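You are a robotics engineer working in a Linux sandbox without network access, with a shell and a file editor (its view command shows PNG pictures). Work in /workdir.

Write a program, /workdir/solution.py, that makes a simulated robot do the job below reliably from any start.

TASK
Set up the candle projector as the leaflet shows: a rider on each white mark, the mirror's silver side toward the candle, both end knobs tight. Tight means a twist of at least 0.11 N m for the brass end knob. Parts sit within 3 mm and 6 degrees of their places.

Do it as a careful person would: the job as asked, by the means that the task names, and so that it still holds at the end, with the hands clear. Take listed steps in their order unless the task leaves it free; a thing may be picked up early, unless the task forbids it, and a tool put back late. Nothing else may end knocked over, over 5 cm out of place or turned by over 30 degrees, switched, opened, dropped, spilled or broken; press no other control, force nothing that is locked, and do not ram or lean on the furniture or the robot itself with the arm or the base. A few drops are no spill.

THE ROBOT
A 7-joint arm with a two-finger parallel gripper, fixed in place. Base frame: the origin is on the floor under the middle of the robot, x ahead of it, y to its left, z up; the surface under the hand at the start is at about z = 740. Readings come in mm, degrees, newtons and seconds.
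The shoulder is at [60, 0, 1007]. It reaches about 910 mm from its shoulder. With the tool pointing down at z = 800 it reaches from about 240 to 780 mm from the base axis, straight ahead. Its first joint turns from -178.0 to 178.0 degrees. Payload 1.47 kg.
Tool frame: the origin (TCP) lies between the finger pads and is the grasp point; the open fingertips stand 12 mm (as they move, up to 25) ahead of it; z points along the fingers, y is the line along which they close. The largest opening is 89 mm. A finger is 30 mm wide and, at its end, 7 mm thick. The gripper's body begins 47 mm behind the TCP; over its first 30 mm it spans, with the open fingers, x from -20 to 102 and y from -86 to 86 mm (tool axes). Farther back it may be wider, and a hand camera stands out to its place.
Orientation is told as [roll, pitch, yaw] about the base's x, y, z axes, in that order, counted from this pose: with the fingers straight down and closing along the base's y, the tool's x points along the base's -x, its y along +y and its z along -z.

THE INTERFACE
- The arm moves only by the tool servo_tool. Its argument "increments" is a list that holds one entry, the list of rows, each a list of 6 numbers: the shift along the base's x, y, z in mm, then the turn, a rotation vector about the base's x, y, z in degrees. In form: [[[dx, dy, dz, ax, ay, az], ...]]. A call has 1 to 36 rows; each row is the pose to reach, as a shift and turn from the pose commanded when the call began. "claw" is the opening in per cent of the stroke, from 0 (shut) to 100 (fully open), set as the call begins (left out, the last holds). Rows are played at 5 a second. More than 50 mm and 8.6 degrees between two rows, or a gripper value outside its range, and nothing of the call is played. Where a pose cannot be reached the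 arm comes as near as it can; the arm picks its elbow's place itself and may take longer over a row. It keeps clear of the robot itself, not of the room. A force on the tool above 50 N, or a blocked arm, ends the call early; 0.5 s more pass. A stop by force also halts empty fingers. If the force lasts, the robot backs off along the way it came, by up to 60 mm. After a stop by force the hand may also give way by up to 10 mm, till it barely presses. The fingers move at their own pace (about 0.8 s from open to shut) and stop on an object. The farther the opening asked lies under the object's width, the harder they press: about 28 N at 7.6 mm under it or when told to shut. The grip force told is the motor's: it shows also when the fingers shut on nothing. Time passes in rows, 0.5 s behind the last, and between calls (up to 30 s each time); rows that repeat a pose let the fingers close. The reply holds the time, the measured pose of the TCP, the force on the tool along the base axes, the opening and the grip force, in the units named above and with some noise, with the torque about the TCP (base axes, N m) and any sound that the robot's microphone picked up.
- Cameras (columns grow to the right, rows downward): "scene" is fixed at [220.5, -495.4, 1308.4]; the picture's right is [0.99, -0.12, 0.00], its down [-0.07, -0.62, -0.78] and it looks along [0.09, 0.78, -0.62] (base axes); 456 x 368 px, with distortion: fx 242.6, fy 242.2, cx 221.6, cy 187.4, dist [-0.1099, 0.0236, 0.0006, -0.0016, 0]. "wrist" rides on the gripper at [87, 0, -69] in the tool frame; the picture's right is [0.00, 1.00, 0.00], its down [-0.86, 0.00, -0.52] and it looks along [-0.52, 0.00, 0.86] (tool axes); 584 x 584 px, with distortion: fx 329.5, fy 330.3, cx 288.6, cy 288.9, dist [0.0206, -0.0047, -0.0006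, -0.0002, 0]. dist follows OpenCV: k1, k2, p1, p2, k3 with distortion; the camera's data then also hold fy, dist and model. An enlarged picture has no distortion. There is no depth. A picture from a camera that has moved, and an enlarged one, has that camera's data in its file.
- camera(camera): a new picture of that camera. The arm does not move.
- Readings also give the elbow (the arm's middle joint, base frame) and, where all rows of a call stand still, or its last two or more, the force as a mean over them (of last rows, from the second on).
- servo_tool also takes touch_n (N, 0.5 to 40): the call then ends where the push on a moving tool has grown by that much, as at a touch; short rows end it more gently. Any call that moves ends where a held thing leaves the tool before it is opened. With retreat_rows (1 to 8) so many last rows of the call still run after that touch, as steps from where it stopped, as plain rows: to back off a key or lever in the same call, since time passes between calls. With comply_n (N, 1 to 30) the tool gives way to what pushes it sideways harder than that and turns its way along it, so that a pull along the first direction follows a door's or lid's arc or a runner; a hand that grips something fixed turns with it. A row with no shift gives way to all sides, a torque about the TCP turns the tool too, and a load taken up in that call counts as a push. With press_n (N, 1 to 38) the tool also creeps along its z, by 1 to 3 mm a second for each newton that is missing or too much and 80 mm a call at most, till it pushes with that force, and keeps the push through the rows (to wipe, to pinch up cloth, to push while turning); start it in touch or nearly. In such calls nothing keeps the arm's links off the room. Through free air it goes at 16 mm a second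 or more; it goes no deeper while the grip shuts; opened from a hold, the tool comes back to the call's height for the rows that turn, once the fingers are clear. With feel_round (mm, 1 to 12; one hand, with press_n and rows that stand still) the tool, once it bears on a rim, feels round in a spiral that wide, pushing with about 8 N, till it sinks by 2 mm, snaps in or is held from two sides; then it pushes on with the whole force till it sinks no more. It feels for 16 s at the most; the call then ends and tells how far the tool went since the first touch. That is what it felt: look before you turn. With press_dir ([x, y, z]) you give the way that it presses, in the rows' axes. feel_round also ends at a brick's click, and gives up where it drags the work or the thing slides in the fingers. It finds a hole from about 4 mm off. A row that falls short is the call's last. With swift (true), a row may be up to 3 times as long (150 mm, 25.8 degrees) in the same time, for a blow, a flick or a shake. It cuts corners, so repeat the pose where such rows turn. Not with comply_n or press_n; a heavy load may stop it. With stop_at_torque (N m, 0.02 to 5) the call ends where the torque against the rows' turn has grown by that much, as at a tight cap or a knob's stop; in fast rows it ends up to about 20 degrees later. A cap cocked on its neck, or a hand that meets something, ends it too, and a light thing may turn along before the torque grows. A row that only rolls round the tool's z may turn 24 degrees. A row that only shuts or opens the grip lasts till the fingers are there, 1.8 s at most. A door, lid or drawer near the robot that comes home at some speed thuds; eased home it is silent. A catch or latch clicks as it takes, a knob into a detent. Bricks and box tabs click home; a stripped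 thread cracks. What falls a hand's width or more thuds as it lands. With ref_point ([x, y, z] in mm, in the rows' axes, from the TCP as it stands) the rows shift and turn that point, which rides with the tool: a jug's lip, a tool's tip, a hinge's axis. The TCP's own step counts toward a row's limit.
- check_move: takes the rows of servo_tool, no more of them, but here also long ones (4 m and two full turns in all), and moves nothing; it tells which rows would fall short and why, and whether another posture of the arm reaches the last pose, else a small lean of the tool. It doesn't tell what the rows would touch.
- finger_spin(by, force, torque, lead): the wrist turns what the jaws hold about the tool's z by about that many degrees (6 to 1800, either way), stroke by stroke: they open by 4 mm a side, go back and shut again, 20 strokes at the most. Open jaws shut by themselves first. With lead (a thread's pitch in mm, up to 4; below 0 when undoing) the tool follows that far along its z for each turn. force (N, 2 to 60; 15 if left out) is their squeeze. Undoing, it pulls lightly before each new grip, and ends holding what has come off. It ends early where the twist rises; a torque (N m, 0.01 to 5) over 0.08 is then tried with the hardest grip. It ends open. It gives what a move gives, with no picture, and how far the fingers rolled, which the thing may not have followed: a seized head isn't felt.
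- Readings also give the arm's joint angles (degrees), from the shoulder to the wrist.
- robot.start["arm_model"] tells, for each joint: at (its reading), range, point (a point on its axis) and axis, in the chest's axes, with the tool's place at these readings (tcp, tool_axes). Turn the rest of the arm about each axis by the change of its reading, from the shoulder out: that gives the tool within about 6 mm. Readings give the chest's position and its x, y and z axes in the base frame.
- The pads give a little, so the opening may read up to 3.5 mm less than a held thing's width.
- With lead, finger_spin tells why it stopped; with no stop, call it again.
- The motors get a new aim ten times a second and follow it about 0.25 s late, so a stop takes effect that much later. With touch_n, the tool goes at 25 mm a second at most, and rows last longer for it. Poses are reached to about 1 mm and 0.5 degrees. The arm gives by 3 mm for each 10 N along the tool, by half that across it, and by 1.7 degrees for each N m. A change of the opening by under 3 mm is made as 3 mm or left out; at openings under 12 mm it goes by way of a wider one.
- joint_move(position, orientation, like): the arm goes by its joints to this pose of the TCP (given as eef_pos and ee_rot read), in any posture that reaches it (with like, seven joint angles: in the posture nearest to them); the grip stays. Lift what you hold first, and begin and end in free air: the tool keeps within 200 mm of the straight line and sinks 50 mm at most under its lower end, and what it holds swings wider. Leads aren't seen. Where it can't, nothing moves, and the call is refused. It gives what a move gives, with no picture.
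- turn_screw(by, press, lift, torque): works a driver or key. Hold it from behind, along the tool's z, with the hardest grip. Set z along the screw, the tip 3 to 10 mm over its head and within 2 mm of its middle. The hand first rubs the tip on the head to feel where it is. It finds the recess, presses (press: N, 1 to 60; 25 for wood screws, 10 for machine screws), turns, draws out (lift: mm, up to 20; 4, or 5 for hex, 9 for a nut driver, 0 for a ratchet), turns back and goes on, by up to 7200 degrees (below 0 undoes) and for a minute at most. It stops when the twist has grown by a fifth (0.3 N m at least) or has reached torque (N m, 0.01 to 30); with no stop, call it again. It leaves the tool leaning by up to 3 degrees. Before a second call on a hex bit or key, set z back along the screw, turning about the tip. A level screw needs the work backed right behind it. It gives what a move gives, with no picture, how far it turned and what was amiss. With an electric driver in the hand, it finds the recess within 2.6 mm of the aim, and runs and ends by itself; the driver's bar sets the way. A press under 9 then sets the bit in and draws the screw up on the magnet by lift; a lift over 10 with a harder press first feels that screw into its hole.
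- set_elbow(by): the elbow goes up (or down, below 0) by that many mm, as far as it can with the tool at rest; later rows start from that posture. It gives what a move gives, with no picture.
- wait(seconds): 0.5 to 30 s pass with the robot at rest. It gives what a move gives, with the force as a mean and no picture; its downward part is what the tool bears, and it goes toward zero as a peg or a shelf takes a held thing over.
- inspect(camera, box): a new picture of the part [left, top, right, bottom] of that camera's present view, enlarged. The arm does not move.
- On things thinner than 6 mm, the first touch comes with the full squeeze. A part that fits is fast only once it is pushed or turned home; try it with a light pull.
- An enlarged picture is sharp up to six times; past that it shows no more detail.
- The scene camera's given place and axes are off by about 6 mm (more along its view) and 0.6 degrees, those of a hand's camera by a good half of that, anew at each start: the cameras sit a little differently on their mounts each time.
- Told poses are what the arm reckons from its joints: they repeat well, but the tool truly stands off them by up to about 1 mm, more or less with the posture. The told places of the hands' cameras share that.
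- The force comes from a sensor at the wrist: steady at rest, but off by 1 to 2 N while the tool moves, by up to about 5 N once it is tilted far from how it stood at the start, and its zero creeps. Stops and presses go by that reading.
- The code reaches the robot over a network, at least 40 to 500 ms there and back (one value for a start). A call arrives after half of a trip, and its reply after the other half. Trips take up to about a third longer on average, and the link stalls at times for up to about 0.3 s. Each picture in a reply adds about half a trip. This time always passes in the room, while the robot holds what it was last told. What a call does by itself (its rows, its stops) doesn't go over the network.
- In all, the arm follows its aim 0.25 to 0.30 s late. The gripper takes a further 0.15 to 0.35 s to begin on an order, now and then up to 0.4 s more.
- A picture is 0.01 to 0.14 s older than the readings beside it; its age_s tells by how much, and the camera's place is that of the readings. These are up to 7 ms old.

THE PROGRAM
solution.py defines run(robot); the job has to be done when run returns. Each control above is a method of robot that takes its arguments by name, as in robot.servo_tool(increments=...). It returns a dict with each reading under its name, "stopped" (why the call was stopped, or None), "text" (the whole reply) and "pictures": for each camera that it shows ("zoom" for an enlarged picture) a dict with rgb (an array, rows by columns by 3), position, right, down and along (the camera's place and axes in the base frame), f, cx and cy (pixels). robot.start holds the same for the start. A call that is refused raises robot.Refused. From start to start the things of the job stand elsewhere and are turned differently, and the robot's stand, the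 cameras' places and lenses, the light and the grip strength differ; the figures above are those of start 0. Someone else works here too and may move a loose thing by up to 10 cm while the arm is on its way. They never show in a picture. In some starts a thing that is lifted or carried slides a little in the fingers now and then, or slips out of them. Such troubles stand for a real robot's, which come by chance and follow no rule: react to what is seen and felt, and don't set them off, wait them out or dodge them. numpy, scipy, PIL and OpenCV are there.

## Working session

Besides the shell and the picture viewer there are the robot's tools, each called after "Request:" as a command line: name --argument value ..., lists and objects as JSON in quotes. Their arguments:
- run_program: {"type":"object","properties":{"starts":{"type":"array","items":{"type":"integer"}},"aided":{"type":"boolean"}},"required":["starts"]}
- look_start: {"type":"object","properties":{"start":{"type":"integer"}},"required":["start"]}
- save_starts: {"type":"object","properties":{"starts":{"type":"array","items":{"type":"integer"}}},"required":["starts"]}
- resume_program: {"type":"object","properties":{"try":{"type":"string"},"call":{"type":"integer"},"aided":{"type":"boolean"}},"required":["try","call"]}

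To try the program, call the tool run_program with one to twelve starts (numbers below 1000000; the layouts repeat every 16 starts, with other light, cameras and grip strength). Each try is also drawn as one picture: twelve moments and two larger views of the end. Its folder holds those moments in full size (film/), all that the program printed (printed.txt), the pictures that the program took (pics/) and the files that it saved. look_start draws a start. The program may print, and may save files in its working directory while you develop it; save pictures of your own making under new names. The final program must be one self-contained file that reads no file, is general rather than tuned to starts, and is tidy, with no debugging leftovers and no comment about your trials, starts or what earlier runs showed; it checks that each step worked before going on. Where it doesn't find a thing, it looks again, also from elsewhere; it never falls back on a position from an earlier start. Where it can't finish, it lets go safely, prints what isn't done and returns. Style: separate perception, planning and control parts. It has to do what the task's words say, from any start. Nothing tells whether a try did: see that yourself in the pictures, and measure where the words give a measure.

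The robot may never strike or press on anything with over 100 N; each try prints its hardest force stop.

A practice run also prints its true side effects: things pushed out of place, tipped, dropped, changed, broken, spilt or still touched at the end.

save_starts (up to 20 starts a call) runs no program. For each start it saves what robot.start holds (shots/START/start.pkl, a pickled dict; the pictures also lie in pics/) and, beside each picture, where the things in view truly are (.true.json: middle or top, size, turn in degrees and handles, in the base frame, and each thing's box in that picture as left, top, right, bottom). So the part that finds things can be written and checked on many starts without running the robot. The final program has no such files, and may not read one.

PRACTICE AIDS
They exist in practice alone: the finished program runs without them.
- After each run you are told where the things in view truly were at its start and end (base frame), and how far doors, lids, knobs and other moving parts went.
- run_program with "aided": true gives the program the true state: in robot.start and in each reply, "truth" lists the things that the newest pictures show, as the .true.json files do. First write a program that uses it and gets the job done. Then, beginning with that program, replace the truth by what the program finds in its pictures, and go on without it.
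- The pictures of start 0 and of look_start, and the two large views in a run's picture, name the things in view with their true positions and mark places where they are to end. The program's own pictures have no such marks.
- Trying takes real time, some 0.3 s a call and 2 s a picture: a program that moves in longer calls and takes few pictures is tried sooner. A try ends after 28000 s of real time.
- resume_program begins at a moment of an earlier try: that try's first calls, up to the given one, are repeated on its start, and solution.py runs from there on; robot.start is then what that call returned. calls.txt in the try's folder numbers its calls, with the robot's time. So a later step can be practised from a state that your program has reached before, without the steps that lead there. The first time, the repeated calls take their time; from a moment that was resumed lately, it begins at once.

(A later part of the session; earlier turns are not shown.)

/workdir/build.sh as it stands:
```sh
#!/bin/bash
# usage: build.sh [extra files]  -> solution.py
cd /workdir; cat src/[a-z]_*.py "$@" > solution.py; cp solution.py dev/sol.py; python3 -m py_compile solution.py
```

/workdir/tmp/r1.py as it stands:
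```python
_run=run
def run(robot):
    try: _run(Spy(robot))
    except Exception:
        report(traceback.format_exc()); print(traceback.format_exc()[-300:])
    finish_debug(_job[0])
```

```bash
cd /workdir; cat src/b_models.py
```

```text
# ======================================================================================
# Models of the kit and of the hand
# ======================================================================================
# A part's frame has its origin under its foot, z up, and x along the rail once it is fitted.

class Shape:
    """A rigid thing made of boxes and upright cylinders, with points sampled on its edges and faces."""

    def __init__(self, spacing=2.5):
        self.spacing = spacing
        self.boxes, self.cylinders, self.edge_rows, self.face_rows = Boxes(), [], [], []

    def add_edge(self, points, tangents, normal_a, normal_b, rounding=0.0, shade=0.0):
        """shade is +1 or -1 for a marking that is brighter or darker on the left of its tangent."""
        columns = [np.broadcast_to(c, np.shape(points)) for c in (points, tangents, normal_a, normal_b)]
        self.edge_rows.append(np.hstack(columns + [np.tile([rounding, shade], (len(points), 1))]))

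    def add_segment(self, a, b, *look):
        n = max(int(norm(b - a) / self.spacing), 2)
        self.add_edge(a + np.outer((np.arange(n) + 1) / (n + 1), b - a), unit(b - a), *look)

    def add_face(self, points, normals, painted=True):
        self.face_rows.append(np.hstack([points, np.broadcast_to(normals, points.shape),
                                         np.full((len(points), 1), painted)]))

    def box(self, half_x, half_y, bottom, top, rounding=0.5, x=0.0, y=0.0):
        middle, half = np.array([x, y, (bottom + top) / 2]), np.array([half_x, half_y, (top - bottom) / 2])
        self.boxes += Boxes(pose([middle]), half[None])
        for k in range(3):
            u, v, w = np.roll(np.eye(3), -k, axis=0)
            for a, b in product((-1, 1), repeat=2):
                centre = middle + (a * v + b * w) * half
                self.add_segment(centre - u * half, centre + u * half, a * v, b * w, rounding)
            spread = grid(*[np.linspace(-1, 1, int(d @ half / self.spacing) + 4)[1:-1] for d in (v, w)])
            for a in (-1, 1):
                self.add_face(middle + (a * u + spread @ [v, w]) * half, a * u)
        return self

    def circle(self, radius):
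        n = max(int(2 * np.pi * radius / self.spacing * 1.5), 12)
        return rot(np.outer(np.arange(n) * 360 / n, Z)) @ X

    def cylinder(self, radius, bottom, top, rounding=0.2, x=0.0):
        self.cylinders.append((x * X, radius, bottom, top))
        out = self.circle(radius)
        for height, up in ((bottom, -Z), (top, Z)):
            self.add_edge(x * X + radius * out + height * Z, np.cross(Z, out), up, out, rounding)
            self.add_face(x * X + max(radius - 1.5, 0) * out[::2] + height * Z, up)
        for height in np.arange(bottom + 2, top - 1, 2 * self.spacing):
            self.add_face(x * X + radius * out[::2] + height * Z, out[::2])
        return self

    def rectangle(self, half_x, half_y, height, shade, x=0.0, y=0.0):
        corners = np.array([(x + a * half_x, y + b * half_y, height) for a, b in ((-1, -1), (1, -1), (1, 1), (-1, 1))])
        for a, b in zip(corners, np.roll(corners, -1, axis=0)):
            self.add_segment(a, b, Z, Z, 0.0, shade)
        return self

    def ring(self, radius, centre, normal):
        """The rim of a round hole or window."""
        out = self.circle(radius) @ (np.eye(3) if normal[2] else np.array([Y, Z, X]))
        self.add_edge(centre + radius * out, np.cross(normal, out), normal, normal)
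        self.face_rows = [rows[(rows[:, 3:6] @ normal < 0.9) | (norm(rows[:, :3] - centre) > radius + 0.4)]
                          for rows in self.face_rows]
        return self

    def window(self, side):
        """The round pane in a frame's side, which does not have the frame's colour."""
        centre = np.array([4 * side, 0, WINDOW_HEIGHT])
        self.ring(20, centre, side * X).add_face(centre + grid((0,), steps(9, 3), steps(9, 3)), side * X, False)
        return self

    @cached_property
    def edges(self):
        """Edge samples, less those where two pieces of the shape meet."""
        rows = np.vstack(self.edge_rows)
        return rows[~self.contains(rows[:, :3] + 0.3 * rows[:, 6:9]) & ~self.contains(rows[:, :3] + 0.3 * rows[:, 9:12])
                    | self.contains(rows[:, :3] + 0.3 * (rows[:, 6:9] + rows[:, 9:12]))]

    @cached_property
    def faces(self):
        return np.random.default_rng(0).permutation(np.vstack(self.face_rows))

    @cached_property
    def bulk(self):
        """Boxes that enclose the shape."""
        spans = [((c[0] - r, c[0] + r), (-r, r), (bottom, top)) for c, r, bottom, top in self.cylinders]
        return self.boxes + Boxes.spanning(*spans) if spans else self.boxes

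    @cached_property
    def middle(self):
        return (self.edges[:, :3].min(0) + self.edges[:, :3].max(0)) / 2

    @cached_property
    def radius(self):
        return norm(self.edges[:, :3] - self.middle).max()

    def contains(self, points):
        inside = (abs(points - self.boxes.poses[:, None, :3, 3]) < self.boxes.halves[:, None] + 0.01).all(2).any(0)
        for centre, radius, bottom, top in self.cylinders:
            inside |= (norm((points - centre)[:, :2]) < radius + 0.01) & (points[:, 2] > bottom) & (points[:, 2] < top)
        return inside

    def hides(self, eye, points, grow=-0.45):
        hidden, ray = self.boxes.hide(eye, points, grow), eye - points + 1e-9
        for centre, radius, bottom, top in self.cylinders:
            flat = (points - centre)[:, :2]
            a, b = np.sum(ray[:, :2] ** 2, 1), np.sum(ray[:, :2] * flat, 1)
            root = np.sqrt(np.maximum(b * b - a * (np.sum(flat ** 2, 1) - (radius + grow) ** 2), 0))
            low, high = np.sort((np.array([[bottom - grow], [top + grow]]) - points[:, 2]) / ray[:, 2], axis=0)
            hidden |= np.maximum(np.maximum((-b - root) / a, low), 0) < np.minimum(np.minimum((root - b) / a, high), 1)
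        return hidden

    def contour(self, eye, stride=1):
        """Edge points seen from the eye: places, tangents, shades, and outward directions for those on the outline."""
        rows = self.edges[::stride]
        points, tangents, a, b, (rounding, shade) = *np.split(rows[:, :12], 4, axis=1), rows[:, 12:].T
        sight = unit(eye - points)
        facing_a, facing_b = np.sum(a * sight, 1), np.sum(b * sight, 1)
        across = unit(np.cross(tangents, sight))
        outward = across * (np.sign(np.sum(across * (a + b), 1)) * (np.minimum(facing_a, facing_b) < 0.04))[:, None]
        points = points + rounding[:, None] * (np.where(outward.any(1)[:, None], outward, unit(a + b)) - a - b)
        rows = [np.hstack([points, tangents, outward, shade[:, None]])[np.maximum(facing_a, facing_b) > 0.15]]
        for centre, radius, bottom, top in self.cylinders:
            flat = (eye - centre)[:2]
            if norm(flat) > 1.5 * radius and top - bottom > 4:
                heights = np.linspace(bottom + 1.5, top - 1.5, int(1.5 * (top - bottom) / self.spacing / stride))
                for side in (-1, 1):
                    out = rot(Z * (bearing(flat) + side * np.degrees(np.arccos(radius / norm(flat))))) @ X
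                    rows.append(np.hstack([centre + radius * out + np.outer(heights, Z),
                                           np.tile([*Z, *out, 0], (len(heights), 1))]))
        rows = np.vstack(rows)
        rows = rows[~self.hides(eye, rows[:, :3])]
        beyond = rows[:, :3] + 1.2 * rows[:, 6:9]
        rows[self.hides(eye, beyond + 0.5 * (beyond - eye), 0.0), 6:9] = 0
        return rows[:, :3], rows[:, 3:6], rows[:, 9], rows[:, 6:9]

    def surface(self, eye, stride=1):
        """Face points seen from the eye, their normals, and which of them have the thing's colour."""
        rows = self.faces[::stride]
        rows = rows[np.sum(rows[:, 3:6] * unit(eye - rows[:, :3]), 1) > 0.3]
        rows = rows[~self.hides(eye, rows[:, :3])]
        return rows[:, :3], rows[:, 3:6], rows[:, 6] > 0


RAIL_TOP, STUD_TOP, STUD_X = 34.0, 45.0, 229.0
MARKS_X = (np.arange(6) - 2.5) * 72.0
TRAY_TOP = 24.0
WINDOW_HEIGHT = 40.5


def with_marks(shape):
    for x in MARKS_X:
        shape.rectangle(20.1, 17.6, RAIL_TOP, 1, x=x)
    return shape


def rail_shape():
    """The red foot lies toward -x."""
    shape = with_marks(Shape(5.0).box(245, 20, 14, RAIL_TOP, 1.0))
    for x in (-STUD_X, STUD_X):
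        shape.box(16, 55, 0, 14, 1.5, x=x).cylinder(2.9, RAIL_TOP, STUD_TOP, 0.8, x=x)
    return shape


def rider_shape():
    shape = Shape().box(20, 28, 12, 32).rectangle(5.7, 5.7, 32, -1)
    return shape.box(20, 3.75, 0, 12, y=24.25).box(20, 3.75, 0, 12, y=-24.25)


def peg_shape():
    return Shape().box(3.5, 3.5, 0, 1.5, 0.1).box(5, 5, 1.5, 16, 0.1)


def holder_shape():
    return peg_shape().cylinder(8, 16, 36).box(9, 29, 36, 53).rectangle(4.3, 25.5, 53, -1)


def cup_shape():
    return peg_shape().cylinder(8, 16, 39).cylinder(16, 39, 40).cylinder(11.5, 40, 52).ring(9.2, 52 * Z, Z)


def knob_shape():
    return Shape().cylinder(12.85, 5, 18).cylinder(7, 0, 5).ring(3.7, 18 * Z, Z).ring(3.7, 0 * Z, -Z)


def candle_shape():
    shape = Shape().cylinder(7.9, 0, 36.2, 2.2).cylinder(0.7, 36.2, 42, 0.0)
    shape.face_rows = shape.face_rows[:-3]
    return shape


def mirror_shape():
    """The silver side is the +x side."""
    return Shape().box(4, 25, 0, 68, 0.8).window(1)


def frame_shape():
    return mirror_shape().window(-1)


def screen_shape():
    return Shape().box(3, 34, 18, 76, 0.8).box(4, 25, 0, 18, 0.8)


@dataclass(frozen=True)
class Paint:
    """A range of hue, saturation and brightness, counted against the rail's white marks.
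    A finish that mirrors its surroundings shows its own colour only where it faces up."""
    hue: float
    hue_reach: float
    saturation: tuple
    brightness: tuple = (0.15, 9)
    mirrors: bool = False

    def share(self, hsv):
        hue, saturation, brightness = np.moveaxis(hsv, -1, 0)
        inside = np.minimum.reduce([(self.hue_reach - abs(wrapped(hue - self.hue))) / 4,
                                    (saturation - self.saturation[0]) / 0.08, (self.saturation[1] - saturation) / 0.08,
                                    (brightness - self.brightness[0]) / 0.1, (self.brightness[1] - brightness) / 0.1])
        return np.clip(inside + 0.5, 0, 1).astype(np.float32)


WOOD = Paint(36, 9, (0.2, 0.5))
BRASS = Paint(42, 12, (0.48, 2))
WHITE = Paint(0, 360, (-1, 0.22), (0.45, 9))
ALUMINIUM = Paint(0, 360, (-1, 0.2), (0.45, 9), mirrors=True)

UPRIGHT, UPSIDE_DOWN, ON_FACE, ON_BACK, ON_SIDE = (0, 0, 0), (180, 0, 0), (0, 90, 0), (0, -90, 0), (90, 0, 0)


@dataclass(frozen=True)
class Grip:
    """Two opposite faces to take a part by: their bearing from its y axis, distance, half breadth and heights.
    Without a bearing they are its foot and its top."""
    turn: float
    width: float
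    half_breadth: float
    bottom: float
    top: float
    cost: float = 0.0

    @property
    def frame(self):
        """The frame whose y runs from face to face."""
        return pose(self.width / 2 * Z, rot(90 * X)) if self.turn is None else turned(self.turn * Z)


@dataclass(frozen=True, eq=False)
class Kind:
    """A kind of part. symmetry is the turn about its z that leaves it the same (0 if it is round),
    sunk how deep it stands in its hole in a tray, rests the turns in which it can lie still,
    spare_grips those that only serve to free it or turn it over, and twins the half turns that leave it nearly the same."""
    name: str
    shape: Shape
    paint: Paint
    symmetry: float
    sunk: float
    rests: tuple
    grips: tuple
    spare_grips: tuple = ()
    twins: tuple = ()

    def resting(self, rest):
        """The pose in which it rests on the plane z = 0, with its middle above the origin."""
        R = rot(rest)
        x, y, _ = R @ self.shape.middle
        return pose((-x, -y, -(self.shape.edges[:, :3] @ R[2]).min()), R)

    def yaws(self, rest):
        period = self.symmetry if rest in (UPRIGHT, UPSIDE_DOWN) else 360
        return np.arange(0, max(period, 1), 10.0 if self.shape.radius > 25 else 15.0)

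    def variants(self, T):
        """All poses that look the same as T."""
        return T @ turned(np.outer(np.arange(0, 360, self.symmetry or 15), Z))

    def nearest(self, T, like):
        """The variant of T that is turned most like another pose."""
        variants = self.variants(T)
        return variants[norm(difference(variants, like)[:, 3:]).argmin()]


def half_turns(height, *axes):
    return tuple(turned_about(pose(), height * Z, 180 * axis) for axis in axes)


def plate(name, shape, paint, symmetry=180):
    one_sided = symmetry > 180
    twins = half_turns(34, X) + half_turns(WINDOW_HEIGHT, X) + (half_turns(34, Y, Z) if one_sided else ())
    return Kind(name, shape, paint, symmetry, 17, (UPRIGHT, ON_FACE, ON_SIDE, UPSIDE_DOWN) + (ON_BACK,) * one_sided,
                (Grip(0, 50, 4, 22, 68), Grip(90, 8, 25, 56, 68, 2.0)),
                (Grip(0, 50, 4, 0, 40, 1.0), Grip(90, 8, 25, 0, 18, 2.0), Grip(None, 68, 25, -4, 4, 1.0)), twins)


RIDER = Kind('rider', rider_shape(), ALUMINIUM, 180, 0, (UPRIGHT, UPSIDE_DOWN, ON_FACE, ON_SIDE),
             (Grip(0, 56, 20, 6, 32), Grip(90, 40, 28, 12, 32, 0.5)))
KNOB = Kind('end knob', knob_shape(), BRASS, 0, 0, (UPRIGHT, UPSIDE_DOWN, ON_FACE), (Grip(0, 26, 0, 5, 18),),
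            (Grip(None, 18, 6, -6, 6, 1.0),), half_turns(9, X))
HOLDER = Kind('slotted holder', holder_shape(), Paint(0, 360, (-1, 0.6), (-1, 0.34)), 180, 16,
              (UPRIGHT, ON_FACE, UPSIDE_DOWN, (124, 0, 0)), (Grip(0, 58, 9, 36, 53), Grip(90, 18, 29, 36, 53, 0.3)),
              (Grip(0, 10, 5, 2, 14, 1.0), Grip(90, 10, 5, 2, 14, 1.0)))
CUP = Kind('candle holder', cup_shape(), BRASS, 90, 16, (UPRIGHT, (0, 74, 0), UPSIDE_DOWN, (0, 110, 0)),
           (Grip(0, 23, 0, 41, 52),), (Grip(0, 16, 0, 16, 36, 1.0), Grip(None, 52, 3.5, -3.5, 3.5, 2.0)))
CANDLE = Kind('candle', candle_shape(), BRASS, 0, 17, (UPRIGHT, ON_FACE), (Grip(0, 16, 0, 14, 36),),
              (Grip(0, 16, 0, 0, 20, 1.0), Grip(None, 42, 5, -5, 5, 2.0)), half_turns(18, X))
MIRROR = plate('mirror', mirror_shape(), Paint(235, 25, (0.25, 2)), 360)
CONDENSER = plate('green condenser', frame_shape(), Paint(112, 38, (0.28, 2)))
SLIDE = plate('arrow slide', frame_shape(), Paint(51, 8, (0.5, 2)))
OBJECTIVE = plate('red objective', frame_shape(), Paint(3, 16, (0.42, 2)))
SCREEN = Kind('white screen', screen_shape(), WHITE, 180, 17, (UPRIGHT, ON_FACE, ON_SIDE, UPSIDE_DOWN),
              (Grip(0, 68, 3, 22, 76), Grip(90, 6, 34, 45, 76, 1.0)),
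              (Grip(0, 50, 4, 0, 16, 1.0), Grip(90, 8, 25, 0, 18, 1.0), Grip(None, 76, 25, -3, 3, 2.0)), half_turns(38, X))

KIT = {HOLDER: 5, MIRROR: 1, CONDENSER: 1, OBJECTIVE: 1, SLIDE: 1, CUP: 1, KNOB: 2, CANDLE: 1, RIDER: 6, SCREEN: 1}
LEAFLET = ((HOLDER, MIRROR), (CUP, CANDLE), (HOLDER, CONDENSER), (HOLDER, SLIDE), (HOLDER, OBJECTIVE), (HOLDER, SCREEN))

MARKS = with_marks(Shape(5.0))
RAIL = rail_shape()
TRAYS = [Shape(8.0).box(half_length, 85, 0, TRAY_TOP) for half_length in (210, 200)]

HAND_STROKE = 88.7


def tip_depth(opening):
    """How far the fingertips stand ahead of the tool's origin."""
    return float(np.interp(opening, (26, 40, 55, 70, HAND_STROKE), (25, 24, 21.8, 18.6, 11.6)))


def finger_boxes(opening):
    tip, spans = tip_depth(opening), []
    for side in (-1, 1):
        for half_x, inner, outer, near, far in ((15, 0, 7, 0, 41), (9.5, 0, 13, 10, 41), (14, 1, 24, 39, 56),
                                                (12, 4, 38, 49, 66), (8, 20, 50, 56, 90)):
            spans.append(((-half_x, half_x), side * (opening / 2 + np.array([inner, outer])), (tip - far, tip - near)))
    return Boxes.spanning(*spans)


PALM = Boxes.spanning(((-26, 26), (-52, 52), (-85, -47)), ((-38, 38), (-52, 52), (-160, -85)))
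HAND_BACK = Boxes.spanning(((-57, -30), (-19, 19), (-123, -82)), ((70, 112), (-18, 18), (-102, -60)),
                           ((30, 80), (-10, 10), (-128, -85)), ((-48, 48), (-48, 48), (-295, -160)))


def hand_boxes(opening):
    return finger_boxes(opening) + PALM + HAND_BACK


@dataclass(eq=False)
class Part:
    """A part on the bench. Its pose is None while it is in the hand or lost; a lost one was last at its trace.
    shunned are the tool poses in which taking it failed, and sure tells that it was just seen from several sides."""
    kind: Kind
    pose: np.ndarray = None
    fitted: bool = False
    trace: np.ndarray = None
    shunned: list = field(default_factory=list)
    sure: bool = False

    @property
    def middle(self):
        return apply(self.pose, self.kind.shape.middle)

    def lose(self, trace):
        self.pose, self.fitted, self.trace, self.shunned = None, False, trace, []


@dataclass(eq=False)
class Seat:
    """A place for a part of some kind: on the rail, or in the part of another seat. offset is the part's pose there,
    depth how far it sinks in on its way to it, and thread how much of that way it is screwed."""
    kind: Kind
    name: str
    offset: np.ndarray
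    depth: float
    under: 'Seat' = None
    thread: float = 0.0
    part: Part = None
    tight: bool = False
    attempts: int = 0

    @property
    def base(self):
        return self.under.base if self.under else self

    @property
    def filled(self):
        return self.part is not None and self.part.fitted

    @property
    def done(self):
        return self.filled and (self.tight or not self.thread)


def seats_of_leaflet():
    """All seats, in the order in which they are filled."""
    knobs = [Seat(KNOB, f'the knob at the {end} foot', pose((x, 0, RAIL_TOP)), 11, thread=6.3)
             for end, x in (('red', -STUD_X), ('black', STUD_X))]
    riders = [Seat(RIDER, f'the rider on mark {n}', pose((x, 0, RAIL_TOP - 12)), 12) for n, x in enumerate(MARKS_X, 1)]
    holders = [Seat(kind, f'the {kind.name} on mark {n}', pose(16.3 * Z), 16, rider)
               for n, ((kind, _), rider) in enumerate(zip(LEAFLET, riders), 1)]
    inserts = [Seat(kind, f'the {kind.name}', pose((40 if kind is CANDLE else 41) * Z), 12, holder)
               for (_, kind), holder in zip(LEAFLET, holders)]
    return knobs + riders + holders + inserts


@dataclass
class Scene:
    """What is known of the bench, and of the hand's camera."""
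    table: float
    mount: np.ndarray
    shoulder: np.ndarray
    white: np.ndarray = None
    rail: np.ndarray = None
    trays: list = field(default_factory=list)
    parts: list = field(default_factory=list)

    @property
    def bench(self):
        """A level frame under the rail's middle, with x pointing away from the robot."""
        across = self.rail[:3, 1]
        return pose(self.rail[:3, 3], rot(Z * bearing(across * np.sign(across @ (self.rail[:3, 3] - self.shoulder)))))

    def backdrop(self, depth=400.0, height=330.0):
        """The room behind the rail where the leaflet leans."""
        return Boxes.spanning(((0, depth), (-400, 400), (0, height))).at(self.bench @ pose(70 * X, rot(25 * Y)))

    def things(self):
        """The shape and the pose of every known thing, and the boxes that may hide it."""
        return ([(shape, T, self.solids()) for shape, T in self.trays + [(RAIL, self.rail)]]
                + [(p.kind.shape, p.pose, self.solids(p)) for p in self.parts if p.pose is not None])

    def part_boxes(self, *without):
        return sum((p.kind.shape.bulk.at(p.pose) for p in self.parts if p.pose is not None and p not in without), Boxes())

    def solids(self, *without):
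        fixtures = self.trays + ([] if self.rail is None else [(RAIL, self.rail)])
        return sum((shape.bulk.at(T) for shape, T in fixtures), self.part_boxes(*without))

    def obstacles(self, *without):
        """All that the hand must keep clear of."""
        boxes = self.solids(*without) + Boxes.spanning(((-1500, 1500), (-1500, 1500), (self.table - 50, self.table)))
        if self.rail is not None:
            boxes += self.backdrop()
        return boxes

    def region(self, centre=None, reach=0.0, cell=4.0):
        """A level grid of points around a centre, or else over the whole bench before the rail."""
        xs, ys = (np.arange(-420, 70, cell), steps(660, cell)) if centre is None else (steps(reach, cell),) * 2
        frame = self.bench if centre is None else pose((*centre[:2], self.table))
        return apply(frame, grid(xs, ys, (0,))).reshape(len(xs), len(ys), 3)

    def on_tray(self, points, margin=0.0):
        inside = np.zeros(len(points), bool)
        for shape, T in self.trays:
            inside |= (abs(apply(inv(T), points)[:, :2]) < shape.boxes.halves[0, :2] + margin).all(1)
        return inside

    def ceiling(self, path, reach=130.0):
        """A height that clears everything near the path, things not seen included."""
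        corners = self.solids().corners()
        near = norm(corners[:, None, :2] - np.reshape(path, (-1, 3))[:, :2]).min(1) < reach
        return max(self.table + 85, corners[near, 2].max(initial=0) + 15)

    def goal(self, seat):
        """The pose for a seat's part, with its x toward the black foot."""
        if seat.under is None:
            return self.rail @ seat.offset
        return seat.under.kind.nearest(seat.under.part.pose, self.rail) @ seat.offset

    def misfit(self, seat):
        """The shift and turn of a seat's part from its place, along the axes of the place."""
        goal, kind = self.goal(seat), seat.kind
        place = kind.nearest(goal, seat.part.pose)
        shift = seat.part.middle - apply(place, kind.shape.middle)
        turn = difference(place, seat.part.pose)[3:] @ goal[:3, :3] * (1, 1, kind.symmetry >= 180)
        return shift @ goal[:3, :3], turn

    def in_the_way(self, part, T):
        """The highest loose part that lies on this one, if this one is at T."""
        lifted, height = pose(np.outer((3, 12, 25), Z)) @ T, apply(T, part.kind.shape.middle)[2]
        others = [p for p in self.parts if p is not part and p.pose is not None and not p.fitted]
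        above = [p for p in others if (T is not part.pose or p.middle[2] > height + 3)
                 and part.kind.shape.bulk.gaps(lifted, p.kind.shape.bulk.at(p.pose)).min() < -2]
        return max(above, key=lambda p: p.middle[2], default=None)

    def beside(self, part):
        """The loose part nearest to this one, if there is no room for a finger between them."""
        others = [p for p in self.parts if p is not part and p.pose is not None and not p.fitted]
        gaps = [part.kind.shape.bulk.gaps(part.pose[None], p.kind.shape.bulk.at(p.pose))[0] for p in others]
        return others[np.argmin(gaps)] if min(gaps, default=np.inf) < 25 else None

    def move_rail(self, rail):
        for part in self.parts:
            if part.fitted:
                part.pose = rail @ inv(self.rail) @ part.pose
        self.rail = rail
```

```bash
cd /workdir; ls runs/030_start50 | head -30; ls runs/030_start50/pics | wc -l; ls runs/030_start50/pics | sed -n '1,5p'; cat dev/v2.py; sed -n '665,690p' runs/030_start50/calls.txt | cut -c1-200
```

```text
arm.txt
calls.txt
film
film.png
fits.pkl
log.txt
pics
printed.txt
r0072.jpg
r0078.jpg
r0081.jpg
r0084.jpg
r0090.jpg
r0095.jpg
r0153.jpg
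r0157.jpg
r0163.jpg
r0166.jpg
r0169.jpg
r0175.jpg
r0179.jpg
r0239.jpg
r0243.jpg
r0249.jpg
r0252.jpg
r0255.jpg
r0261.jpg
r0266.jpg
r0274.jpg
r0277.jpg
546
000_scene.json
000_scene.png
000_wrist.json
000_wrist.png
005_wrist.json
from rec import *
ims=[]
for a in sys.argv[2:]:
    s,n=a.split(':'); run=s if '_' in s else f'{sys.argv[1]}_start{s}'; R=[r for r in records(run) if r['n']==int(n)]
    v=view_of(R[0]); im=draw(v,[((RAIL if r['name']=='rail' else N[r['name']].shape),r['R']) for r in R])
    ims.append(label(cv2.resize(im,(440,440),interpolation=cv2.INTER_AREA),a))
save(ims,min(len(ims),4))
665 1301.8 s inspect
666 1310.0 s servo_tool
667 1312.6 s servo_tool
668 1313.7 s wait
669 1313.8 s inspect
670 1315.2 s servo_tool
671 1316.3 s wait
672 1316.4 s inspect
673 1317.5 s servo_tool
674 1318.3 s servo_tool
675 1320.1 s servo_tool
676 1321.0 s servo_tool
677 1321.8 s servo_tool
678 1322.9 s wait
679 1323.0 s inspect
680 1323.9 s servo_tool
681 1324.8 s servo_tool
682 1325.6 s servo_tool
683 1327.3 s servo_tool
684 1328.2 s servo_tool
685 1329.0 s servo_tool
686 1330.1 s wait
687 1330.2 s inspect
688 1331.2 s servo_tool
689 1332.9 s servo_tool
690 1333.8 s servo_tool
```

```bash
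cd /workdir; cat src/d_planning.py; cat tmp/dbg.py
```

```text
# ======================================================================================
# Planning
# ======================================================================================

FINGER_ROOM = 12.0
BACK_OFF = 55.0


def leaning(heading, tilt):
    """Tool axes with the camera on the heading's side and the fingers tilted toward that side."""
    return rot(np.multiply.outer(heading, Z)) @ rot(np.multiply.outer(-np.asarray(tilt), Y)) @ np.diag([1.0, -1, -1])


def backed_off(tool, distance=BACK_OFF):
    return tool @ pose(-distance * Z)


def raised(body, poses, floor):
    """The poses moved straight up until the body is above the floor."""
    return pose(np.multiply.outer(np.maximum(floor - lowest(body, poses), 0), Z)) @ poses


def through(*stops):
    return np.concatenate([line(a, b) for a, b in zip(stops, stops[1:]) if norm(difference(a, b)) > 0.01] or [stops[-1:]])


@dataclass
class Grasps:
    """Tool poses in a part's frame, the part's width between the fingers, and how poorly each one holds."""
    poses: np.ndarray
    widths: np.ndarray
    costs: np.ndarray

    def __getitem__(self, which):
        return Grasps(self.poses[which], self.widths[which], self.costs[which])


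def unsteadiness(grip, tools):
    """How poorly the pads would hold in each tool pose, given in the grip's frame; infinite if they barely touch."""
    face, tip = grid(steps(grip.half_breadth, 2), (0,), np.arange(grip.bottom + 0.5, grip.top)), tip_depth(grip.width)
    on_pad = (face - tools[:, None, :3, 3]) @ tools[:, :3, :3]
    touched = (abs(on_pad[..., 0]) < 13) & (on_pad[..., 2] < tip - 1) & (on_pad[..., 2] > tip - 32)
    weights = touched / np.maximum(touched.sum(1, keepdims=True), 1)
    centre = weights @ face
    spread = np.sqrt(np.sum(weights * norm(face - centre[:, None]) ** 2, axis=1))
    covered = np.max(touched * (tip - on_pad[..., 2]), axis=1)
    costs = ((3 / np.clip(spread, 0.1, 8)) ** 2 + (norm(centre[:, :2]) / 10) ** 2 + (5 / np.clip(covered, 0.1, 20)) ** 2
             + (np.sum(weights * on_pad[..., 0], axis=1) / 12) ** 2)
    return np.where((spread > 1.6) & (covered > 5), costs, np.inf)


@cache
def grasps_of(kind, spare=False):
    found = []
    for grip in kind.grips + kind.spare_grips * spare:
        headings = (0, 180) if kind.symmetry > 180 or grip.turn is None else (0,)
        heading, tilt, side, deep = grid(headings, np.arange(-180, 180, 10), steps(12, 4), np.arange(-8, 23, 2)).T
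        poses = (pose((grip.bottom + grip.top) / 2 * Z, leaning(heading, tilt))
                 @ pose(np.outer(side, X) + np.outer(deep - tip_depth(grip.width), Z)))
        costs = grip.cost + (side / 25) ** 2 + in_batches(partial(unsteadiness, grip), poses, 100)
        poses, keep = grip.frame @ poses, np.isfinite(costs)
        keep[keep] = hand_boxes(grip.width + 3).gaps(poses[keep], kind.shape.bulk) > 1
        for turn in np.arange(0, kind.symmetry, 15) if kind.symmetry and not grip.half_breadth else (0,):
            found.append((turned(Z * turn) @ poses[keep], np.full(keep.sum(), grip.width), costs[keep]))
    return Grasps(*map(np.concatenate, zip(*found)))


def tilts_of(grasps, poses):
    """How far the fingers lean from straight down, for each grasp on a part in each of the poses."""
    return np.degrees(np.arccos(np.clip(-grasps.poses[:, :3, 2] @ poses[:, 2, :3].T, -1, 1)))


@dataclass
class Transfer:
    """A way to move a part: the grasp, the part's pose where it is taken, and its resting pose if it cannot go
    straight to its goal."""
    grasp: np.ndarray
    width: float
    source: np.ndarray
    stopover: np.ndarray = None


class Planner:
    SIGHT = unit(np.array([0, -0.25, 1]))
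    STEEPEST = 72.0
    AWKWARD = 9.0

    def __init__(self, kinematics, scene):
        self.kinematics, self.scene = kinematics, scene

    def vantage(self, joints, point, distance, heading=None, tilt=16.0):
        """A tool pose from which the hand's camera has the point in full view."""
        headings, tilts = grid(np.arange(0, 360, 15) + (heading or 0), tilt + steps(30, 10)).T
        R, mount, hand = leaning(headings, tilts), self.scene.mount, hand_boxes(HAND_STROKE)
        poses = pose(point - R @ (mount[:3, 3] + distance * mount[:3, :3] @ self.SIGHT), R)
        poses = raised(hand, poses, self.scene.ceiling(poses[:, :3, 3]) + 15)
        postures, cost = self.kinematics.solve(poses)
        cost += 10.0 * (hand.gaps(poses, self.scene.obstacles()) < 10)
        cost += ((tilts - tilt) / 20) ** 2 + abs(postures - joints).max(1) / 300
        if heading is not None:
            cost += (wrapped(headings - heading) / 30) ** 2
        if cost.min() >= 10:
            raise Trouble('there is no place to look from')
        return poses[cost.argmin()]

    def posture(self, tool):
        joints, strain = self.kinematics.solve(tool[None])
        if np.isinf(strain[0]):
            raise Trouble('a pose is out of reach')
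        return joints[0]

    def route(self, start, joints, goal, body):
        """Up, across above everything, and down again, turning the way that the joints allow."""
        posture, joints = self.posture(goal), self.kinematics.follow(start[None], joints)[0][0]
        count = int(max(norm(goal[:3, 3] - start[:3, 3]) / 40, abs(posture - joints).max() / 6)) + 2
        share = np.linspace(0, 1, count)[:, None]
        turns = self.kinematics.forward(joints + share * (posture - joints))[0][:, :3, :3]
        ends = [rot_vector(T[:3, :3] @ R.T) for T, R in ((start, turns[0]), (goal, turns[-1]))]
        turns = rot((1 - share) * ends[0] + share * ends[1]) @ turns
        across = pose((1 - share) * start[:3, 3] + share * goal[:3, 3], turns)
        return through(start, *raised(body, across, self.scene.ceiling(across[:, :3, 3])), goal)

    def leap(self, start, joints, goal, body):
        """Poses above start and goal between which a move by the joints is clear, and the last one's posture."""
        floor, obstacles = self.scene.ceiling([start[:3, 3], goal[:3, 3]]), self.scene.obstacles()
        for extra in (15, 45, 90):
            ends = raised(body, np.array([start, goal]), floor + extra)
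            postures, strain = self.kinematics.solve(ends[1:])
            first = joints + np.diff(self.kinematics.follow(np.array([start, ends[0]]), joints)[0], axis=0)
            path = self.kinematics.forward(first + np.linspace(0, 1, 25)[:, None] * (postures - first))[0]
            if np.isfinite(strain[0]) and body.gaps(path, obstacles).min() > 20 and lowest(body, path).min() > floor:
                return ends[0], ends[1], postures[0]
        return None

    def ease(self, part, T, grasps):
        """For each grasp and each variant of the part's pose T, what it costs to have the hand there."""
        variants, obstacles = part.kind.variants(T), self.scene.obstacles(part).near(T[:3, 3], 330)
        tilts = tilts_of(grasps, variants)
        cost, tight = np.where(tilts < self.STEEPEST, (tilts / 40) ** 2, np.inf), np.zeros(tilts.shape, bool)
        for width, (room, distance) in product(set(grasps.widths), ((0, 0), (1, 0), (1, 20), (1, 45))):
            k, v = np.nonzero(np.isfinite(cost) & (grasps.widths == width)[:, None])
            hand = hand_boxes(width + FINGER_ROOM) if room else finger_boxes(width)
            gaps = hand.gaps(variants[v] @ backed_off(grasps.poses, distance)[k], obstacles, 7.0)
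            cost[k, v] += np.where(gaps > 0, 1.5 * (1 - gaps / 7) ** 2, np.inf)
            tight[k, v] |= gaps < 1.2
        k, v = np.nonzero(np.isfinite(cost))
        if len(k):
            tools = variants[v] @ grasps.poses[k]
            _, first, back = np.unique(np.int16(np.rint(500 * tools[:, :3, 1:3])), axis=0, return_index=True, return_inverse=True)
            cost[k, v] += self.reach(tools[first])[back.ravel()]
            for tool in part.shunned:
                closing, pointing = abs(np.sum(tools[:, :3, 1:3] * tool[:3, 1:3], axis=1)).T
                cost[k, v] += 3 * (norm(tools[:, :3, 3] - tool[:3, 3]) < 60) * (closing > 0.9) * (1 + (pointing > 0.96))
        return cost + 10 * tight

    def usable(self, part, T, grasps, most=2000):
        """The grasps that the hand can have on the part at T, thinned out to about so many."""
        grasps = grasps[np.isfinite(self.ease(part, T, grasps).min(1))]
        return grasps[::len(grasps.costs) // most + 1]

    def reach(self, tools):
        """The strain of standing at each pose, backed off from it, and lifted above it."""
        joints, strain = self.kinematics.solve(tools)
        for other in (shifted(tools, -8 * Z), backed_off(tools), shifted(tools, 90 * Z)):
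            live = np.isfinite(strain)
            if live.any():
                near, good = self.kinematics.follow(other[live], joints[live], rounds=6)
                strain[live] = np.where(good, np.maximum(strain[live], self.kinematics.strain(near)), np.inf)
        return strain

    def link(self, part, source, goal, grasps):
        """The cost of the easiest way to take the part at source and leave it at goal, and that way."""
        leans = [tilts_of(grasps, part.kind.variants(T)).min(1) for T in (source, goal)]
        grasps = grasps[np.maximum(*leans) < self.STEEPEST]
        taking = self.ease(part, source, grasps)
        possible = np.isfinite(taking.min(1))
        grasps, taking = grasps[possible], taking[possible]
        leaving = self.ease(part, goal, grasps)
        total = grasps.costs + taking.min(1) + leaving.min(1)
        for k in np.argsort(total)[:min(np.isfinite(total).sum(), 40)]:
            ends = part.kind.variants(source)[taking[k].argmin()], part.kind.variants(goal)[leaving[k].argmin()]
            if np.isfinite(self.reach(np.array(ends) @ grasps.poses[k])).all():
                return total[k], Transfer(grasps.poses[k], grasps.widths[k], ends[0])
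        return np.inf, None

    def transfer(self, part, goal):
        """Tries the firmest grasps first, then all, and then a way by a stopover."""
        grasps = grasps_of(part.kind)
        cost, plan = self.link(part, part.pose, goal, grasps[grasps.costs < np.percentile(grasps.costs, 12)])
        if cost > grasps.costs.min() + 3:
            cost, plan = self.link(part, part.pose, goal, grasps)
        options = [(cost, plan)]
        if cost > self.AWKWARD:
            taking, leaving = self.usable(part, part.pose, grasps_of(part.kind, True)), self.usable(part, goal, grasps)
            for stopover in self.stopovers(part):
                first, plan = self.link(part, part.pose, stopover, taking)
                if plan:
                    plan.stopover = stopover
                    second, _ = self.link(part, stopover, goal, leaving)
                    nearer = angle_between(stopover[:3, 2], Z) < angle_between(part.pose[:3, 2], Z) - 20
                    options.append((first + min(second, 30 if nearer else 60), plan))
                    if options[-1][0] < self.AWKWARD:
                        break
        return min(options, key=lambda option: option[0])[1]

    def free_spot(self, part):
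        """The freest spot on the trays' middle lines, which have no holes."""
        scene = self.scene
        spots = np.vstack([apply(T, grid(steps(160, 20), (0,), (TRAY_TOP,))) for _, T in scene.trays])
        room = (scene.part_boxes(part) + RAIL.bulk.at(scene.rail)).distances(spots + 8 * Z).min(0)
        return spots[(np.minimum(room, 110) - abs(norm(spots - scene.shoulder) - 560) / 6).argmax()]

    def stopovers(self, part):
        """Resting poses at the free spot, the steadiest first."""
        kind, spot, others = part.kind, self.free_spot(part), self.scene.part_boxes(part)
        outward = bearing(spot - self.scene.shoulder)
        for rest in sorted(kind.rests, key=lambda rest: apply(kind.resting(rest), kind.shape.middle)[2]):
            for yaw in (0, 90, 180, 270) if kind.symmetry or rest not in (UPRIGHT, UPSIDE_DOWN) else (0,):
                T = pose(spot, rot(Z * (outward + yaw))) @ kind.resting(rest)
                if kind.shape.bulk.gaps(T[None], others)[0] > 4:
                    yield T

    def clearing(self, part):
        """A way to move a part to the free spot, turned as little as can be."""
        taking = self.usable(part, part.pose, grasps_of(part.kind, True))
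        for stopover in sorted(self.stopovers(part), key=lambda T: angle_between(T[2, :3], part.pose[2, :3]) // 20):
            _, plan = self.link(part, part.pose, stopover, taking)
            if plan:
                plan.stopover = stopover
                return plan
        raise Trouble(f'the {part.kind.name} cannot be moved out of the way')

    def parking(self, part, held, width):
        """Where to leave a held part: in a resting pose if there is one within reach, else just as it is held."""
        options = [self.leaving(part, held, width, T) for T in self.stopovers(part)]
        cost, rest = min(options, key=lambda option: option[0] - 2 * option[1][2, 2], default=(np.inf, None))
        if np.isfinite(cost):
            return rest
        spot = self.free_spot(part)
        tool = pose(spot, leaning(bearing(spot - self.scene.shoulder) + 180, 0))
        return raised(finger_boxes(width) + part.kind.shape.bulk.at(held), tool, spot[2]) @ held

    def leaving(self, part, held, width, goal):
        """The cost of leaving the held part at its goal, and the easiest variant of that pose."""
        cost = self.ease(part, goal, Grasps(inv(held)[None], np.array([width]), np.zeros(1)))[0]
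        return cost.min(), part.kind.variants(goal)[cost.argmin()]

    def twisting(self, knob, seated):
        """A way to take a knob that leaves room down to its seat, and how far the hand can swing either way."""
        grasps, variants = grasps_of(knob.kind), knob.kind.variants(knob.pose)
        grasps = grasps[(grasps.costs < 2.5) & (angle_between(grasps.poses[:, :3, 2], -Z) < 55)]
        ease, reaches = self.ease(knob, shifted(knob.pose, (seated - knob.pose)[2, 3] * Z), grasps), (1, 2, 3)
        cost = np.array([np.max([np.roll(ease, k, axis=1) for k in range(-reach, reach + 1)], axis=0)
                         + grasps.costs[:, None] + 4 / reach for reach in reaches])
        if np.isinf(cost.min()):
            raise Trouble('the hand cannot turn the knob')
        reach, k, variant = np.unravel_index(cost.argmin(), cost.shape)
        return Transfer(grasps.poses[k], grasps.widths[k], variants[variant]), reaches[reach] * 360 / len(variants)

import pickle, time as _time, traceback
np.set_printoptions(suppress=True,precision=2,linewidth=200)
_F=[None]; _N=[0]; _T=[0.0]
def report(*a):
    if _F[0] is None: _F[0]=open('log.txt','w')
    print(f'[{_N[0]} {_T[0]:.0f}s]',*[np.round(x,2) if isinstance(x,(float,np.floating)) else x for x in a],file=_F[0],flush=True)
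class Spy:
    def __init__(s,r): s.r=r; s.start=r.start; s.Refused=r.Refused; s.F=open('arm.txt','w')
    def __getattr__(s,name):
        def call(**k):
            try: rep=getattr(s.r,name)(**k)
            except s.r.Refused as e:
                print('REFUSED',name,e,file=s.F,flush=True); raise
            _N[0]+=1
            if 'eef_pos' in rep:
                _T[0]=rep['time']
                extra=[l for l in rep['text'].split('\n') if not l.startswith(('time','eef','ee_rot','wrist_','grip','joint','elbow','chest','mean'))]
                o={a:b for a,b in k.items() if a not in('increments','position','orientation','like')}
                inc=k.get('increments')
                print(_N[0],name[:5],(len(inc[0]),np.round(inc[0][-1],1).tolist()) if inc else '',{a:np.round(np.array(b,float),2).tolist() for a,b in o.items()} or '',rep['eef_pos'],rep['ee_rot'],'F',rep['wrist_force'],'T',rep['wrist_torque'],'w',rep['grip_width'],'q',np.round(rep['joint angles']).astype(int).tolist(),extra or '',file=s.F,flush=True)
            return rep
        return call
def _draw(v,items):
    im=np.ascontiguousarray(v.rgb[...,::-1])
    for sh,T,bl,col in items:
        for u in v.project(v.contour(sh,T,bl)[0]): cv2.circle(im,tuple((u*16).astype(int)),14,col,-1,cv2.LINE_AA,4)
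    return im
_fit=fit; _best=best_fit; _last=[None,[]]; _rec=[]; _depth=[0]
def _name(shape): return next((k.name for k in KIT if k.shape is shape),'rail')
def _log(shape,T,R,s,views,slack,blockers,axes,n=1):
    v=views[0]
    if len(views)==1 and not v.distortion.any():
        if _last[0] is not v: _last[:]=[v,[]]; cv2.imwrite(f'r{_N[0]:04d}.jpg',v.rgb[...,::-1],[1,96])
        if _last[1] and _last[1][-1][0] is shape and norm(difference(_last[1][-1][1],T)[3:])>90: return
        _last[1].append((shape,R))
        d=np.r_[(apply(R,shape.middle)-apply(T,shape.middle))@axes,difference(T,R)[3:]@axes]
        report('   fit',_name(shape),f'{s:.2f}',d,f'x{n}' if n>1 else '')
        _rec.append((_N[0],_name(shape),T,R,dict(f=v.focus[0],fy=v.focus[1],cx=v.centre[0],cy=v.centre[1]),v.place,v.tool,v.hand.poses,v.hand.halves,v.white,slack,blockers.poses,blockers.halves,axes))
def fit(shape,T,views,slack,reach=3.0,blockers=Boxes(),axes=np.eye(3)):
    R,s=_fit(shape,T,views,slack,reach,blockers,axes)
    if _depth[0]: _depth[0]+=1
    else: _log(shape,T,R,s,views,slack,blockers,axes)
    return R,s
def best_fit(shape,starts,views,slack,reach,blockers=Boxes(),axes=np.eye(3),**k):
    _depth[0]=1; R,s=_best(shape,starts,views,slack,reach,blockers,axes,**k); n=_depth[0]-1; _depth[0]=0
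    _log(shape,starts[0],R,s,views,slack,blockers,axes,n); return R,s
_wide=Camera.wide; _views=[]
def _w(self):
    v=_wide(self); v.n=_N[0]; v.opening=self.arm.opening; cv2.imwrite(f'w{_N[0]:04d}.png',v.rgb[...,::-1]); _views.append((_N[0],v.place,v.tool,self.arm.opening)); return v
Camera.wide=_w
_job=[None]; _init=Job.__init__
def _i(self,robot): _init(self,robot); _job[0]=self
Job.__init__=_i
def note_seek(survey,part,views,sure):
    report('seek',part.kind.name,len(views),sure,*((part.middle.round(),part.pose[2,:3]) if part.sure else ()))
    dump_scene(_job[0],f'seek{_N[0]}.scene'); v=views[0]
    pickle.dump((survey.scene.parts.index(part),dict(f=v.focus[0],fy=v.focus[1],cx=v.centre[0],cy=v.centre[1],dist=v.distortion),[(v.n,v.place,v.tool,v.opening) for v in views]),open(f'seek{_N[0]}.pkl','wb'))
def inject_drops(chance,most=1,seed=None,early=0.8):
    rng=np.random.default_rng(seed); carry=Hand.carry; count={}
    def dropping(self,goal):
        arm,load=self.arm,self.load
        if rng.random()<chance and count.get(load.part,0)<most:
            count[load.part]=count.get(load.part,0)+1
            route=self.planner.route(arm.aim,arm.joints,goal@inv(load.held),hand_boxes(load.width)+load.bulk)
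            way=np.cumsum(norm(np.diff(np.r_[[arm.aim],route][:,:3,3],axis=0)))
            k=int(np.searchsorted(way,rng.uniform(0,min(130,way[-1])) if rng.random()<early else rng.uniform(0,way[-1])))
            report('INJECT',load.part.kind.name,k,len(route),apply(route[k]@load.held,load.part.kind.shape.middle))
            if k: arm.play(route[:k])
            arm.play(route[np.minimum(np.arange(k,k+2),len(route)-1)],load.width+14); arm.rest(); arm.grip(0); self.check(False)
        carry(self,goal)
    Hand.carry=dropping
def finish_debug(job):
    pickle.dump((_rec,_views),open('fits.pkl','wb')); report('cpu',_time.process_time(),'mem',__import__('resource').getrusage(0).ru_maxrss//1024)
def dump_scene(job,f='scene.pkl'):
    sc=job.scene
    pickle.dump((sc.table,sc.mount,sc.white,sc.rail,[(TRAYS.index(a),b) for a,b in sc.trays],[(p.kind.name,p.pose,p.fitted) for p in sc.parts],[None if s.part is None else sc.parts.index(s.part) for s in job.seats],[(p.trace,p.sure) for p in sc.parts],[s.tight for s in job.seats]),open(f,'wb'))
def load_scene(job,f):
    sc=job.scene; N={k.name:k for k in KIT}
    sc.table,sc.mount,sc.white,sc.rail,tr,ps,se,ex,ti=pickle.load(open(f,'rb'))
    sc.trays=[(TRAYS[i],T) for i,T in tr]; sc.parts=[Part(N[n],T,f) for n,T,f in ps]
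    for s,i,t in zip(job.seats,se,ti): s.part=None if i is None else sc.parts[i]; s.tight=t
    for p,(a,b) in zip(sc.parts,ex): p.trace,p.sure=a,b
def resumed(robot,layout,scene_file):
    spy=Spy(robot); st=pickle.load(open(f'/workdir/shots/{layout}/start.pkl','rb'))
    now=robot.wait(seconds=0.5); pic=robot.camera(camera='wrist')['pictures']['wrist']
    spy.start={**st,**now,'pictures':{'wrist':pic,'scene':st['pictures']['scene']}}
    job=Job(spy); load_scene(job,scene_file); return job
```

```bash
cd /workdir; export OMP_NUM_THREADS=1 OPENBLAS_NUM_THREADS=1; ./build.sh tmp/dbg.py tmp/r1.py; cd dev; python v2.py 030 50:657 50:665 50:669 50:672 50:778 50:826 50:832 50:1453; cd ..; sed -n '672,678p' runs/030_start50/arm.txt | cut -c1-330
```

```text
817 servo (1, [0.0, 0.0, -27.7, -0.0, -0.0, -0.0]) {'claw': 69.9} [283.4, 461.4, 850.6] [0.0, -40.0, -36.6] F [0.1, 2.1, -0.3] T [-0.25, 0.01, -0.2] w 62.2 q [77, 29, 2, 102, -38, 74, -45] 
818 servo (4, [0.0, 0.0, -16.2, -0.0, 0.0, -0.0]) {'touch_n': 6.0} [283.2, 461.6, 834.0] [-0.1, -40.0, -36.6] F [0.2, 2.3, -0.2] T [-0.25, 0.03, -0.22] w 62.2 q [77, 30, 2, 102, -39, 72, -44] 
819 wait  {'seconds': 0.5} [283.2, 461.7, 834.2] [0.0, -40.0, -36.6] F [0.1, 2.2, -0.2] T [-0.24, 0.02, -0.2] w 62.2 q [77, 30, 2, 102, -39, 72, -44] 
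821 servo (4, [12.8, -9.8, -19.6, 0.2, -0.2, 0.1]) {'touch_n': 4.0} [296.3, 452.1, 814.9] [0.0, -40.0, -36.6] F [-0.1, 2.5, -0.2] T [-0.28, 0.0, -0.22] w 62.2 q [76, 31, 1, 104, -40, 69, -43] 
822 servo (11, [15.5, -11.4, -23.0, -0.0, -0.0, 0.0]) {'touch_n': 3.0} [312.1, 440.5, 791.6] [0.0, -40.0, -36.6] F [-0.2, 2.3, -0.2] T [-0.25, -0.02, -0.19] w 62.2 q [74, 33, 0, 106, -42, 65, -42] 
823 servo (2, [0.0, 0.0, 0.0, -0.0, -0.0, 0.0]) {'claw': 0.0} [312.0, 440.5, 791.6] [0.0, -40.0, -36.6] F [0.0, 2.2, -0.5] T [-0.26, -0.02, -0.19] w 50.0 q [74, 33, 1, 106, -42, 65, -42] 
824 servo (6, [0.0, 0.0, 30.0, -0.0, -0.0, 0.0]) {'touch_n': 10.0} [311.4, 440.4, 821.1] [0.0, -40.0, -36.6] F [-0.1, 2.5, -0.9] T [-0.3, -0.04, -0.22] w 50.0 q [74, 29, 1, 106, -41, 68, -44] 
```

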